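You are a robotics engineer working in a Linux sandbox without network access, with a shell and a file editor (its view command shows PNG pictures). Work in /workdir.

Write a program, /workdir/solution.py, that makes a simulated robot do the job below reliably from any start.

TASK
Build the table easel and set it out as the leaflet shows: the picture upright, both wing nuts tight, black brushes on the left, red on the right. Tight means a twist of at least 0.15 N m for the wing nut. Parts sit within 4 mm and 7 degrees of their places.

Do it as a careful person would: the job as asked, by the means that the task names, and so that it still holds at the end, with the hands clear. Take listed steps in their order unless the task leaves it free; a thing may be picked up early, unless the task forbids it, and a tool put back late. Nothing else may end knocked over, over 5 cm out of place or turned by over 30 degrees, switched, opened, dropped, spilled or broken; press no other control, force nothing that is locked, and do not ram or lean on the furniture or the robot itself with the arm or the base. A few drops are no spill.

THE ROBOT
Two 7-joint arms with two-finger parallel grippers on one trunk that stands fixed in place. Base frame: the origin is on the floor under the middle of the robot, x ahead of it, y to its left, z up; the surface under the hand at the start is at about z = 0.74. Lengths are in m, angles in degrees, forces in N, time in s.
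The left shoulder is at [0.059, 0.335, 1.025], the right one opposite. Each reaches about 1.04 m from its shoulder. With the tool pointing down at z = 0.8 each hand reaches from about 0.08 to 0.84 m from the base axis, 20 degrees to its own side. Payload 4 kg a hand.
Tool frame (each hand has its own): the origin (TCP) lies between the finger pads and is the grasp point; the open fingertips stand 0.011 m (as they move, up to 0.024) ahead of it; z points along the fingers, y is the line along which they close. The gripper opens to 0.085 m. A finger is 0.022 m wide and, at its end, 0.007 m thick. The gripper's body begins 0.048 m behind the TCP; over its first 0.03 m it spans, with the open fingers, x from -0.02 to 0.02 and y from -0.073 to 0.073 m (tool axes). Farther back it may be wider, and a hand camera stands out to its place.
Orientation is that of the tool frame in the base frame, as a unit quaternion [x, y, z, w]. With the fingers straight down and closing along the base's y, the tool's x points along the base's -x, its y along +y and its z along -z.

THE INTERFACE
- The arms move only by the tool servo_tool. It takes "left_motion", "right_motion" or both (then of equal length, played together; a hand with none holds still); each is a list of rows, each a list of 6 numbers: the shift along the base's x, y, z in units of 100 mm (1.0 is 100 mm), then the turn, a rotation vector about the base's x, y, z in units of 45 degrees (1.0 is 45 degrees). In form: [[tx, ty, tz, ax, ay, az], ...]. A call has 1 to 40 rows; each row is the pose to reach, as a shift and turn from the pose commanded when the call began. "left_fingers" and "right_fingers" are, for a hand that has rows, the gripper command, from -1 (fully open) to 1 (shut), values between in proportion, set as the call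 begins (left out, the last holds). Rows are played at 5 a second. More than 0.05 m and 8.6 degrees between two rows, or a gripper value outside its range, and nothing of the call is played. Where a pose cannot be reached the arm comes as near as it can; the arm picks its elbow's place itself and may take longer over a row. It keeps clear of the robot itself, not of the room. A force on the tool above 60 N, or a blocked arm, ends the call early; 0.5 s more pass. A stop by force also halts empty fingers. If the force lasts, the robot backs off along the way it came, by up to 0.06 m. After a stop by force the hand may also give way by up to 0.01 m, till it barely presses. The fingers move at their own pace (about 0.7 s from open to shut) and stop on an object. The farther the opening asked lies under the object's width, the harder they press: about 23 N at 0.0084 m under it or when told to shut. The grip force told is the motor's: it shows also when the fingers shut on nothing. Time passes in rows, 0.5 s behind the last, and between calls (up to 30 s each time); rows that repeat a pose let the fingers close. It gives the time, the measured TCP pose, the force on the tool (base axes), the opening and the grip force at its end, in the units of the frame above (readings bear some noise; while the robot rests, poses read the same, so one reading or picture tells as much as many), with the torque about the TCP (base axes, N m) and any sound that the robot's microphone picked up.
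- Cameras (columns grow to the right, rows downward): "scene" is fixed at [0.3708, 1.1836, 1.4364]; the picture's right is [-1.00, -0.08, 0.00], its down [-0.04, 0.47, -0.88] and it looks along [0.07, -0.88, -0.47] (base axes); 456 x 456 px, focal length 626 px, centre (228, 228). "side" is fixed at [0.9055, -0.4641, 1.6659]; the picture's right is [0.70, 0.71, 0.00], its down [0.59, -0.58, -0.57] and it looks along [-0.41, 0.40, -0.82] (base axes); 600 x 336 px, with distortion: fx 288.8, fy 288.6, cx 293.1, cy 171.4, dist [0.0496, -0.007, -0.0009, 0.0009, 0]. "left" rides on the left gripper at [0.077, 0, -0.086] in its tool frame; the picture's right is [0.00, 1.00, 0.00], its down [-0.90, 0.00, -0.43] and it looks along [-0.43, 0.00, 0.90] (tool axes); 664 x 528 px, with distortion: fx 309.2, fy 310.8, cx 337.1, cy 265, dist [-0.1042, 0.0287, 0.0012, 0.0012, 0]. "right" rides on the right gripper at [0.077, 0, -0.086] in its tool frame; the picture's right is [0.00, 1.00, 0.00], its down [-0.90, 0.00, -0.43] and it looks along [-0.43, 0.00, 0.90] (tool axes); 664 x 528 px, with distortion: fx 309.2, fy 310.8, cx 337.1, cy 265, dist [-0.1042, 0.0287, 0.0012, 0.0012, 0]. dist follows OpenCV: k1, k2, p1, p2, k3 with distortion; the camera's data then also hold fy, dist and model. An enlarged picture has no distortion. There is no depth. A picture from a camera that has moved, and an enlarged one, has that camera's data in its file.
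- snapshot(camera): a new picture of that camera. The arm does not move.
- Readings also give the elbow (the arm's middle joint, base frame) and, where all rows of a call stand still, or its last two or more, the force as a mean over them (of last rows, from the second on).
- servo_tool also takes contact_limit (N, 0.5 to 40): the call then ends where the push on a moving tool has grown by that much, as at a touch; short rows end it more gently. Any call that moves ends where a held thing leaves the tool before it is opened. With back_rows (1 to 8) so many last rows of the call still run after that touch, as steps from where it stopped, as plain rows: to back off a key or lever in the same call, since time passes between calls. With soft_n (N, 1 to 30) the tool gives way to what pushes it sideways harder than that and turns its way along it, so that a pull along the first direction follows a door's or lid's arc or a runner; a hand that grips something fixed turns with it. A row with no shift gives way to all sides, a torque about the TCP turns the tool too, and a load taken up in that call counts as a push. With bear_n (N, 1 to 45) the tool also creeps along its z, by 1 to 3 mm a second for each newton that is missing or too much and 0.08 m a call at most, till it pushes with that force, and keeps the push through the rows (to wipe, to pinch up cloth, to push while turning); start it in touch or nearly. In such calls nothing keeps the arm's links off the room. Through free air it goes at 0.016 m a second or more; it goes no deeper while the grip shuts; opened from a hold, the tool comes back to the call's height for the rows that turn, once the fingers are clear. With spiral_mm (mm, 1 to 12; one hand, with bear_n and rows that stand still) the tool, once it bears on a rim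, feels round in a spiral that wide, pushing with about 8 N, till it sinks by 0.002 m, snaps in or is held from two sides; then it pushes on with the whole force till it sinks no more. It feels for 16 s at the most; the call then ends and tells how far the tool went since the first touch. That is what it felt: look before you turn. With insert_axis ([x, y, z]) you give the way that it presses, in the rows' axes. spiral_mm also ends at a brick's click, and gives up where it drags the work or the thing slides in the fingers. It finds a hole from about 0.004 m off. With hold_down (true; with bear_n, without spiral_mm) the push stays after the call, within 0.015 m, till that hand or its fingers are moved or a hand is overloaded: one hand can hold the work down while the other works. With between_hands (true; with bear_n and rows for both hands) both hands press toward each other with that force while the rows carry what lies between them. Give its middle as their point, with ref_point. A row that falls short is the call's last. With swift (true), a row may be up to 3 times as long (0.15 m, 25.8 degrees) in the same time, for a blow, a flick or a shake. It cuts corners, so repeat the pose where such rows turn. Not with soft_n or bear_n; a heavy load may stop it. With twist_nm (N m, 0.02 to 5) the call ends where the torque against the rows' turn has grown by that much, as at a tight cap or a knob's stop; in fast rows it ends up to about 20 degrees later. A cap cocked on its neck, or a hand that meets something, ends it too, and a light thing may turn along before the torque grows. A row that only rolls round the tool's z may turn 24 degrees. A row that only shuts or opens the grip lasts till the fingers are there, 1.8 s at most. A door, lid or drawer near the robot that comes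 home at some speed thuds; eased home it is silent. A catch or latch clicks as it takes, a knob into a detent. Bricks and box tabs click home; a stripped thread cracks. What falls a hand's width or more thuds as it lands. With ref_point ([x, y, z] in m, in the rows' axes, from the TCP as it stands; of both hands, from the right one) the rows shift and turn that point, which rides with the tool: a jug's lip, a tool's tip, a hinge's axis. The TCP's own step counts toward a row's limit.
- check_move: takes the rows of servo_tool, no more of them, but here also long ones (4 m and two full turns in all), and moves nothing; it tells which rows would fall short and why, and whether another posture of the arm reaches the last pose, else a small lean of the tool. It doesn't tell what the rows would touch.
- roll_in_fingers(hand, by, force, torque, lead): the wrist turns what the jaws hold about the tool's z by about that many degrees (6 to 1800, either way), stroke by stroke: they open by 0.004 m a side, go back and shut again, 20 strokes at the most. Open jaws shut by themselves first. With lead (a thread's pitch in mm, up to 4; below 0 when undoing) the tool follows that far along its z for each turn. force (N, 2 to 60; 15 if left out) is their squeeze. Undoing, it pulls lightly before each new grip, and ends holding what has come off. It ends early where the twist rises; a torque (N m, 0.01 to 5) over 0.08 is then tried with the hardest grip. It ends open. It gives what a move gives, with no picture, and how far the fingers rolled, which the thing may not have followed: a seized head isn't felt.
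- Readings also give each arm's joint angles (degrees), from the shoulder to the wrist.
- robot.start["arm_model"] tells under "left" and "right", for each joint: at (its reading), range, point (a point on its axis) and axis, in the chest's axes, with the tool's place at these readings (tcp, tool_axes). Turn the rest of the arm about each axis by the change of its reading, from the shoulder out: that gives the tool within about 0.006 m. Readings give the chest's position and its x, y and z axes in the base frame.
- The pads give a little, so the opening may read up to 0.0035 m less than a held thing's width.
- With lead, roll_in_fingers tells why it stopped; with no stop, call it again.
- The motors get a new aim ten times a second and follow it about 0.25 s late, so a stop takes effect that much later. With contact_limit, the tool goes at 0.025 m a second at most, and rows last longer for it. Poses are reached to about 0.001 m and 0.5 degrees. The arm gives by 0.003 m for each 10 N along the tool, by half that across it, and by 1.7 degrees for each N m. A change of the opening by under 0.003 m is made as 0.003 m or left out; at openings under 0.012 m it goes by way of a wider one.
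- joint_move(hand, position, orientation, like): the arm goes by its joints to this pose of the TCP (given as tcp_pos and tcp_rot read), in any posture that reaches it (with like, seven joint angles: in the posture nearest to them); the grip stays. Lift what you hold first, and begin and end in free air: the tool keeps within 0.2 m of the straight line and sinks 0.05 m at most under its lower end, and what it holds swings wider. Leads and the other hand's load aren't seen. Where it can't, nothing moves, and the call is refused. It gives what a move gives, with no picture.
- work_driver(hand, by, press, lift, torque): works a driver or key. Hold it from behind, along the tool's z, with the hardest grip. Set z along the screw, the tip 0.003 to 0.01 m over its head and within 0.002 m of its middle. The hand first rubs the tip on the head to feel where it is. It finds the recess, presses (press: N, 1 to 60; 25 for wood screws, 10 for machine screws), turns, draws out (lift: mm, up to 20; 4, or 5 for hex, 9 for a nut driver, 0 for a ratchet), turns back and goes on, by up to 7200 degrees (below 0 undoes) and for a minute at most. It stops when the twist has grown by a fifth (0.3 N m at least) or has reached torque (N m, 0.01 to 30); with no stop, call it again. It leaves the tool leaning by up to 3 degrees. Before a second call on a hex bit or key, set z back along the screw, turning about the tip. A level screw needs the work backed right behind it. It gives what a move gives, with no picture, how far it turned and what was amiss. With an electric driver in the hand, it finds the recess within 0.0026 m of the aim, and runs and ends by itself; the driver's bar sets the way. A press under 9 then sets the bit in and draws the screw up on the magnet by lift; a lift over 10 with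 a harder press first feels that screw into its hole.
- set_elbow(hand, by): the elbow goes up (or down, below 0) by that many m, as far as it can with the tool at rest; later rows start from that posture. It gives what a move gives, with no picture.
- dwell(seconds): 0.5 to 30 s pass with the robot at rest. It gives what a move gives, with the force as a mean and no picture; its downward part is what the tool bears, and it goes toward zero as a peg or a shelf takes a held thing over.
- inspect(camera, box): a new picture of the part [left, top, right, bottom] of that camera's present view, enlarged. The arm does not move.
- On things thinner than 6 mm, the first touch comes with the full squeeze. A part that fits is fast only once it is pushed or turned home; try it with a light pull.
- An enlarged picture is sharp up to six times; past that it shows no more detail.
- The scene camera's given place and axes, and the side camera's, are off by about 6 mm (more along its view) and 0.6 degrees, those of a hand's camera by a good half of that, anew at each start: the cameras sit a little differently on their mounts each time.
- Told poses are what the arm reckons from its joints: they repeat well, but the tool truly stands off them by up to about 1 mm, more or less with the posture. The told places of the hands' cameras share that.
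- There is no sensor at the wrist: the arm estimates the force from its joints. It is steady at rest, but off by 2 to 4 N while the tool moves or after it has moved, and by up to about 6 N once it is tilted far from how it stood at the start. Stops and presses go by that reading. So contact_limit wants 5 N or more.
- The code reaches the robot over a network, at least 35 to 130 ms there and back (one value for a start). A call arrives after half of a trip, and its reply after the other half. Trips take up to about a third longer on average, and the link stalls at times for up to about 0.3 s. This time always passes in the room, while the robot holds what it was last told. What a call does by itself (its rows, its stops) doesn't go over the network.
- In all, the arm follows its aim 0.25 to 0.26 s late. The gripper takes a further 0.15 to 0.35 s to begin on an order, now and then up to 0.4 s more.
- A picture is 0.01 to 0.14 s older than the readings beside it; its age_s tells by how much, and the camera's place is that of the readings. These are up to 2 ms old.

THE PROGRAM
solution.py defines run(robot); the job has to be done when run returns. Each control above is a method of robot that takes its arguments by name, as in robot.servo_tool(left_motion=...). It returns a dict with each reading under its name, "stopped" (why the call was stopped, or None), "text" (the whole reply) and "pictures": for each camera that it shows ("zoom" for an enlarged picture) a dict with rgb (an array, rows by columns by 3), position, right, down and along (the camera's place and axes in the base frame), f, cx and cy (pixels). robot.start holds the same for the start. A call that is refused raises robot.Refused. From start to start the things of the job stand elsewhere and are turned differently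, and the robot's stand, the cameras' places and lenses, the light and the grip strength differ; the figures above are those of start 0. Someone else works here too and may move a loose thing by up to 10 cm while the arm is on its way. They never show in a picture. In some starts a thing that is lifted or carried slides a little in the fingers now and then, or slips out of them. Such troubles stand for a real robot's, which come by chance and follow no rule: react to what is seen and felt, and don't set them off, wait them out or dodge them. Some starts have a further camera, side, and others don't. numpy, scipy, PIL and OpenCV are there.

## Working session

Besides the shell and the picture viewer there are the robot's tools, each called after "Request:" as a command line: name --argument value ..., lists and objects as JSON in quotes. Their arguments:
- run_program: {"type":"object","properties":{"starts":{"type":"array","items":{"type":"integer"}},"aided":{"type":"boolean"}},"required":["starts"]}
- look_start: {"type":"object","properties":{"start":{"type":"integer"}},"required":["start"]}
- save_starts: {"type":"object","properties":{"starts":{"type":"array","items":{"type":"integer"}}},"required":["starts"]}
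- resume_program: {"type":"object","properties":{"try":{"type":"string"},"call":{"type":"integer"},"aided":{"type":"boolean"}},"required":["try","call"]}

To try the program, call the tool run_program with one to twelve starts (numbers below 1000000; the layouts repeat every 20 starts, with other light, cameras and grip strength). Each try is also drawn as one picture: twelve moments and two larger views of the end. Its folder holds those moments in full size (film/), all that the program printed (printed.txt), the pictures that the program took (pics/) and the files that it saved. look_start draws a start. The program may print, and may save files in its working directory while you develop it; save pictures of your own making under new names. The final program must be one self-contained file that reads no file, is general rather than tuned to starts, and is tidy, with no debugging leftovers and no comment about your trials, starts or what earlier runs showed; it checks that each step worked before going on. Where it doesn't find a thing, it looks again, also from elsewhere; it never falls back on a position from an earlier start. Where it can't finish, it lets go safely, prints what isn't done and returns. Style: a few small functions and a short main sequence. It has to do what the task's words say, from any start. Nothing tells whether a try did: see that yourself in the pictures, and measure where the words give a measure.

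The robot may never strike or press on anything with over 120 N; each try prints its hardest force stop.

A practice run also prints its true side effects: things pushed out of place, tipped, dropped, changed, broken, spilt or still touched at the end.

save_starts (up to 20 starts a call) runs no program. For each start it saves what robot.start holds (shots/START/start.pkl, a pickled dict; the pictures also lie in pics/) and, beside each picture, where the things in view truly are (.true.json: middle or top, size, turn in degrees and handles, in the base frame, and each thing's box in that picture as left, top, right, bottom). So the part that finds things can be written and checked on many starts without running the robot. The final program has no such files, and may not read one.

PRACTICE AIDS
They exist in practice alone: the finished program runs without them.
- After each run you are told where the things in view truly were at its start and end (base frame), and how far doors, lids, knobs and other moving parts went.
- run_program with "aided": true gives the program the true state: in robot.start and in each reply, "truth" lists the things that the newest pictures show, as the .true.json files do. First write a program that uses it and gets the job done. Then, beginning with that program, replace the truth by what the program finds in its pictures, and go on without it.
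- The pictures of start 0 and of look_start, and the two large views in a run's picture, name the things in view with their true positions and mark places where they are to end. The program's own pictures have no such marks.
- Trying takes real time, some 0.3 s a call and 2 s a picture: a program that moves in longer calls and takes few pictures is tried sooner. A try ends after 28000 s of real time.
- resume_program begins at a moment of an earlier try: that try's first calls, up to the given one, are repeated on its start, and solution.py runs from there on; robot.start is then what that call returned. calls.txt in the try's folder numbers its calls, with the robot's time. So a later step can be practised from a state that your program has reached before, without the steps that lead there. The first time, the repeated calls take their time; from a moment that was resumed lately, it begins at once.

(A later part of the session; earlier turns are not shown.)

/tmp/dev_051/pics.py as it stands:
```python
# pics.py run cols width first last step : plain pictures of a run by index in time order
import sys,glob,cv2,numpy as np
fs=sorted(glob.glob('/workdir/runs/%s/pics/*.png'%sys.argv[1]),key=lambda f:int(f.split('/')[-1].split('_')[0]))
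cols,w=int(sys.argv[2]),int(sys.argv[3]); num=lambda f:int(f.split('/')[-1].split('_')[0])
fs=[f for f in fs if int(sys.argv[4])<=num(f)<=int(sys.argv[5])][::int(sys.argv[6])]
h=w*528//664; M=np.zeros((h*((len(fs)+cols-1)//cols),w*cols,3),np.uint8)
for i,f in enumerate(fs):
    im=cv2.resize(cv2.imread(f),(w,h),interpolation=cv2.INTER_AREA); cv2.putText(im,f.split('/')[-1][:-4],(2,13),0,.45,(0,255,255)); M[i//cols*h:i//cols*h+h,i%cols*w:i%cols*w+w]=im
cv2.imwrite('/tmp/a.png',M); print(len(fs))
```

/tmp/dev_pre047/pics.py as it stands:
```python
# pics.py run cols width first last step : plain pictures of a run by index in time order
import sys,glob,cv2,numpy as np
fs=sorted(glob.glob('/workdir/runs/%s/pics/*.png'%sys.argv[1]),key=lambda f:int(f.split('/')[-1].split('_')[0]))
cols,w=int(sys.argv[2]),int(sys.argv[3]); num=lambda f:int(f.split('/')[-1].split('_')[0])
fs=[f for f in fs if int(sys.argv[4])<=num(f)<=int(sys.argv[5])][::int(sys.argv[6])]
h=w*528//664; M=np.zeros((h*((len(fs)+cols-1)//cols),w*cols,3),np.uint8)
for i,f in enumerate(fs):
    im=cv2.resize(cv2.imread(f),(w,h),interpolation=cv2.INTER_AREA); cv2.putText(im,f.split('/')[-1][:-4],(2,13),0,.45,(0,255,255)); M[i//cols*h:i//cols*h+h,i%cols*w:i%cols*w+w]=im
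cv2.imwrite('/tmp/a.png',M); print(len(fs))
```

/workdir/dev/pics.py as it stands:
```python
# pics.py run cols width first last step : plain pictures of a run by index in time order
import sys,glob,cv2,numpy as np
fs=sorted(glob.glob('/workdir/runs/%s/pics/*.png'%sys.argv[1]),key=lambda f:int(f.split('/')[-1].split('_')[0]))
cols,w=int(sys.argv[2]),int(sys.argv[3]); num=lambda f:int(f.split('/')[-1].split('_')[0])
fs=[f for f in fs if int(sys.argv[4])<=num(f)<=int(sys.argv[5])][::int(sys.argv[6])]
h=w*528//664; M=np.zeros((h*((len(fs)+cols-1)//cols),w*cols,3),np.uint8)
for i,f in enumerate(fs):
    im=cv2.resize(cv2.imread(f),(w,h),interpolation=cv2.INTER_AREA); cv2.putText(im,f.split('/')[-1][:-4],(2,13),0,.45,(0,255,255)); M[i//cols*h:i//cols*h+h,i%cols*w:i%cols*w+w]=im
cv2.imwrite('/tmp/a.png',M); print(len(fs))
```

```bash
cd /workdir; md5sum solution.py /tmp/solution_058.py runs/058_start186/solution.py; ls runs/058_start186 runs/058_start186/film | tr '\n' ' '; echo; cat > /tmp/chk.py <<'EOF'
import numpy as np,re
T={186:"0.521,-0.037,-83|0.579,-0.03,-82|0.583,-0.029,-82|0.603,-0.027,-82|0.616,-0.025,-83|0.457,-0.045,-82|0.445,0.066|0.474,-0.156|0.578,0.098|0.522,0.092",
187:"0.493,-0.046,-87|0.552,-0.043,-87|0.555,-0.044,-87|0.575,-0.042,-87|0.588,-0.041,-87|0.428,-0.048,-87|0.426,0.063|0.436,-0.161|0.558,0.085|0.504,0.083",
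189:"0.584,0.018,-93|0.644,0.014,-93|0.647,0.015,-93|0.667,0.014,-93|0.68,0.013,-93|0.52,0.021,-93|0.528,0.133|0.517,-0.091|0.665,0.143|0.608,0.144",
190:"0.533,0.026,-89|0.592,0.027,-89|0.596,0.027,-89|0.616,0.028,-89|0.629,0.029,-89|0.468,0.026,-89|0.469,0.137|0.473,-0.087|0.602,0.156|0.549,0.155",
191:"0.498,-0.043,-85|0.557,-0.038,-85|0.561,-0.036,-85|0.581,-0.036,-85|0.594,-0.035,-85|0.435,-0.048,-85|0.427,0.063|0.446,-0.16|0.559,0.091|0.504,0.086",
192:"0.382,-0.093,-95|0.441,-0.098,-95|0.445,-0.098,-95|0.465,-0.099,-95|0.478,-0.1,-95|0.318,-0.087,-95|0.33,0.024|0.311,-0.198|0.464,0.029|0.41,0.033",
193:"0.415,-0.043,-83|0.474,-0.036,-83|0.477,-0.035,-83|0.497,-0.033,-83|0.51,-0.032,-83|0.351,-0.051,-84|0.341,0.061|0.367,-0.161|0.471,0.093|0.418,0.087",
194:"0.473,0.123,-89|0.532,0.123,-89|0.535,0.123,-89|0.555,0.124,-89|0.568,0.124,-89|0.409,0.122,-89|0.409,0.235|0.412,0.01|0.543,0.252|0.489,0.251",
195:"0.401,-0.033,-94|0.46,-0.037,-94|0.464,-0.038,-94|0.484,-0.038,-94|0.496,-0.04,-95|0.338,-0.028,-94|0.347,0.083|0.333,-0.14|0.482,0.091|0.427,0.093"}
N=np.array([(59.2,0),(62.8,0),(82.8,0),(95.8,0),(-64.2,0),(-62.2,112.2),(-62.2,-112.2),(72,128.2),(18,128.2)])
for s,t in T.items():
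    r=[list(map(float,x.split(','))) for x in t.split('|')]; P=(np.array([x[:2] for x in r[1:]])-r[0][:2])*1000
    best=min(((np.linalg.norm(P@np.array([[np.cos(a),-np.sin(a)],[np.sin(a),np.cos(a)]])-N,axis=1)) for a in np.radians(r[0][2]+90+np.linspace(-.5,.5,11))),key=lambda e:e.sum())
    print(s,'max off %.1f mm'%best.max(),np.round(best,1),'max turn',max(abs(x[2]-r[0][2]) for x in r[1:6]))
EOF
python3 /tmp/chk.py; for s in 186 187 189 190 191 192 193 194 195; do echo -n "$s:[$(cat runs/058_start$s/printed.txt)] "; done; python3 - <<'EOF'
import cv2,glob,numpy as np
ims=[]
for s in (186,187,189,190,191,192,193,194,195,188):
    fs=sorted(glob.glob(f'/workdir/runs/058_start{s}/pics/*.png'),key=lambda f:int(f.split('/')[-1].split('_')[0]))
    im=cv2.resize(cv2.imread(fs[-1]),(400,318),interpolation=cv2.INTER_AREA); cv2.putText(im,str(s),(4,22),0,.8,(0,255,255),2); ims.append(im)
cv2.imwrite('/tmp/ends.png',np.vstack([np.hstack(ims[:5]),np.hstack(ims[5:])]))
ims=[]
for s in (186,187,189,190,191,192,193,194,195,188):
    f=sorted(glob.glob(f'/workdir/runs/058_start{s}/film/*'))
    im=cv2.imread(f'/workdir/runs/058_start{s}/film.png'); h,w=im.shape[:2]
    g=[x for x in f if 'end' not in x]
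    im=cv2.resize(cv2.imread(g[-1]),(400,400),interpolation=cv2.INTER_AREA); cv2.putText(im,str(s),(4,22),0,.8,(0,255,255),2); ims.append(im)
cv2.imwrite('/tmp/ends2.png',np.vstack([np.hstack(ims[:5]),np.hstack(ims[5:])]))
EOF
python3 dev/pics.py 058_start188 6 260 440 600 2
```

```text
77b1b41f7c66e84ee978bced41b3baf2  solution.py
77b1b41f7c66e84ee978bced41b3baf2  /tmp/solution_058.py
77b1b41f7c66e84ee978bced41b3baf2  runs/058_start186/solution.py
runs/058_start186: calls.txt film film.png pics printed.txt solution.py  runs/058_start186/film: 00_0s.png 01_50s.png 02_107s.png 03_233s.png 04_363s.png 05_555s.png 06_765s.png 07_949s.png 08_1171s.png 09_1606s.png 10_1979s.png 11_2388s.png 
186 max off 2.0 mm [0.8 0.3 0.4 0.  0.3 0.6 0.7 2.  0.9] max turn 1.0
187 max off 1.3 mm [0.3 1.2 0.7 0.8 1.3 0.4 0.2 1.  0.9] max turn 0.0
189 max off 2.7 mm [1.3 0.3 0.4 0.4 0.3 0.5 0.8 2.7 1.2] max turn 0.0
190 max off 1.5 mm [0.2 0.3 0.5 1.2 1.5 0.3 0.4 0.7 0.7] max turn 0.0
191 max off 1.7 mm [0.1 1.7 0.5 0.6 1.1 0.7 0.4 0.2 1. ] max turn 0.0
192 max off 1.9 mm [0.3 0.4 0.8 0.9 0.9 1.  1.9 0.1 0.4] max turn 0.0
193 max off 1.2 mm [0.3 0.6 0.2 0.5 0.4 1.2 0.9 0.1 0.8] max turn 1.0
194 max off 1.1 mm [0.7 1.1 0.8 0.8 0.3 0.7 0.2 0.4 0.6] max turn 0.0
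195 max off 1.8 mm [0.1 0.8 0.7 0.8 1.2 0.5 1.8 1.1 1. ] max turn 1.0
186:[] 187:[] 189:[] 190:[] 191:[] 192:[] 193:[] 194:[] 195:[] 22
```

View /tmp/ends.png

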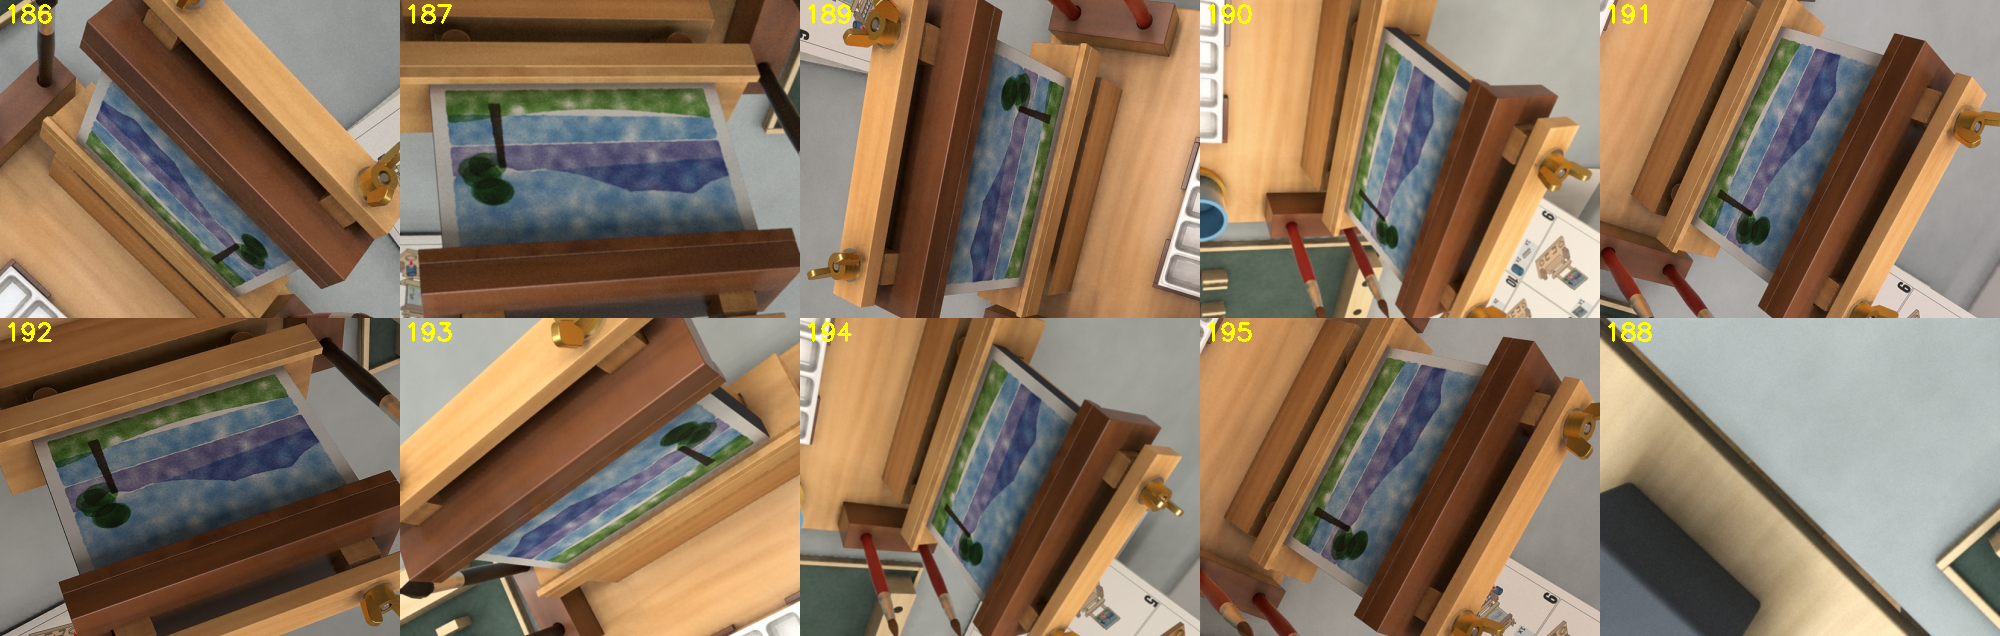

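View /tmp/ends2.png

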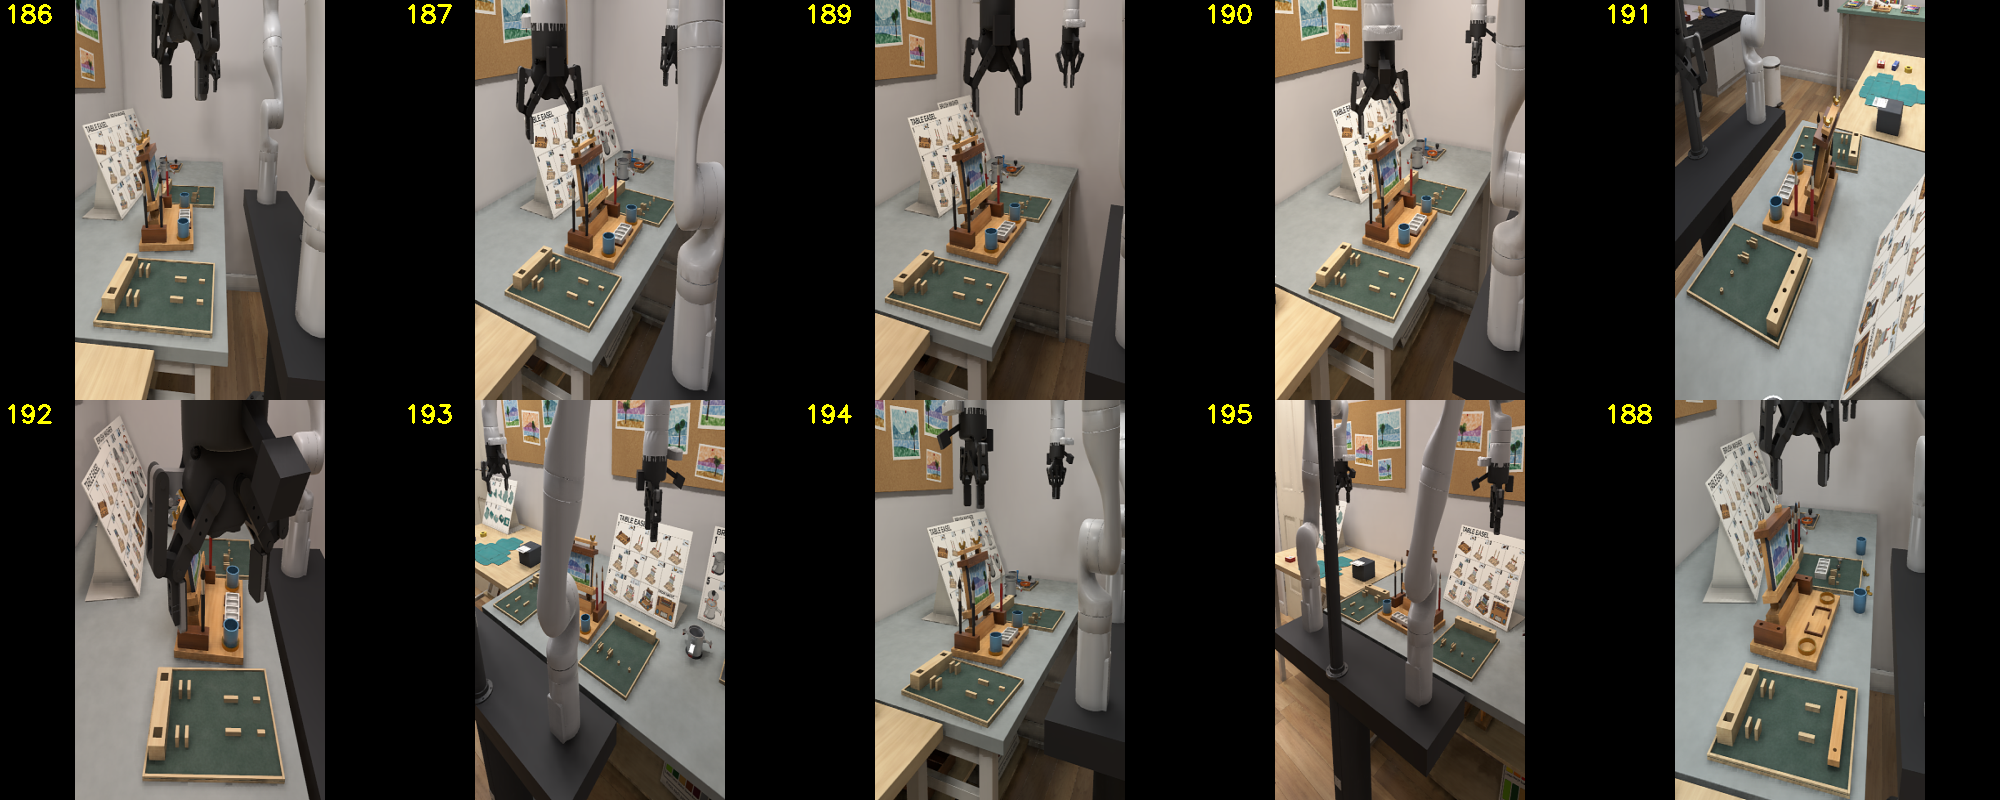

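View /tmp/a.png

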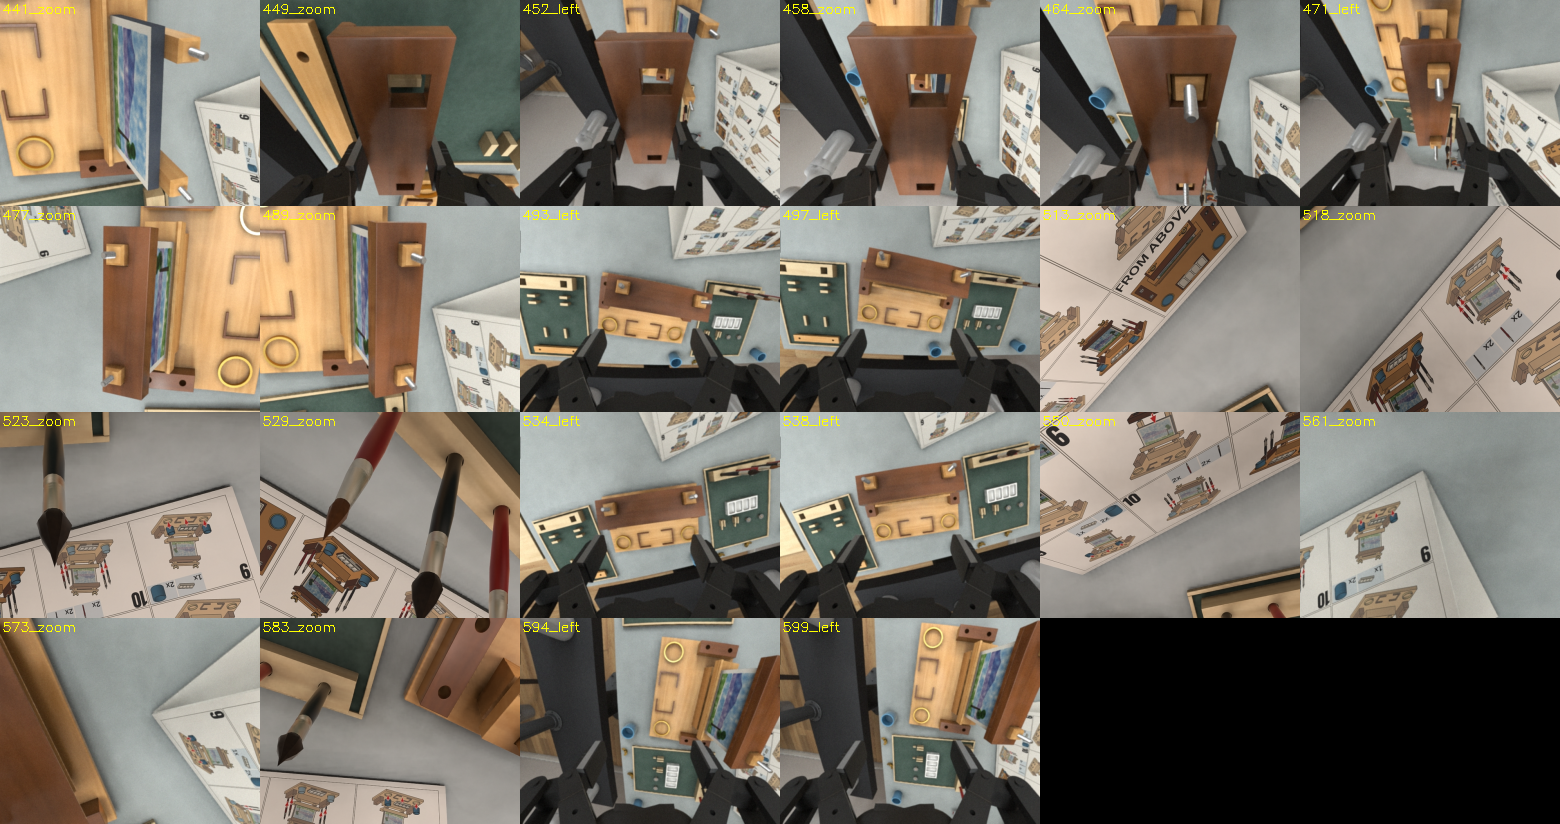

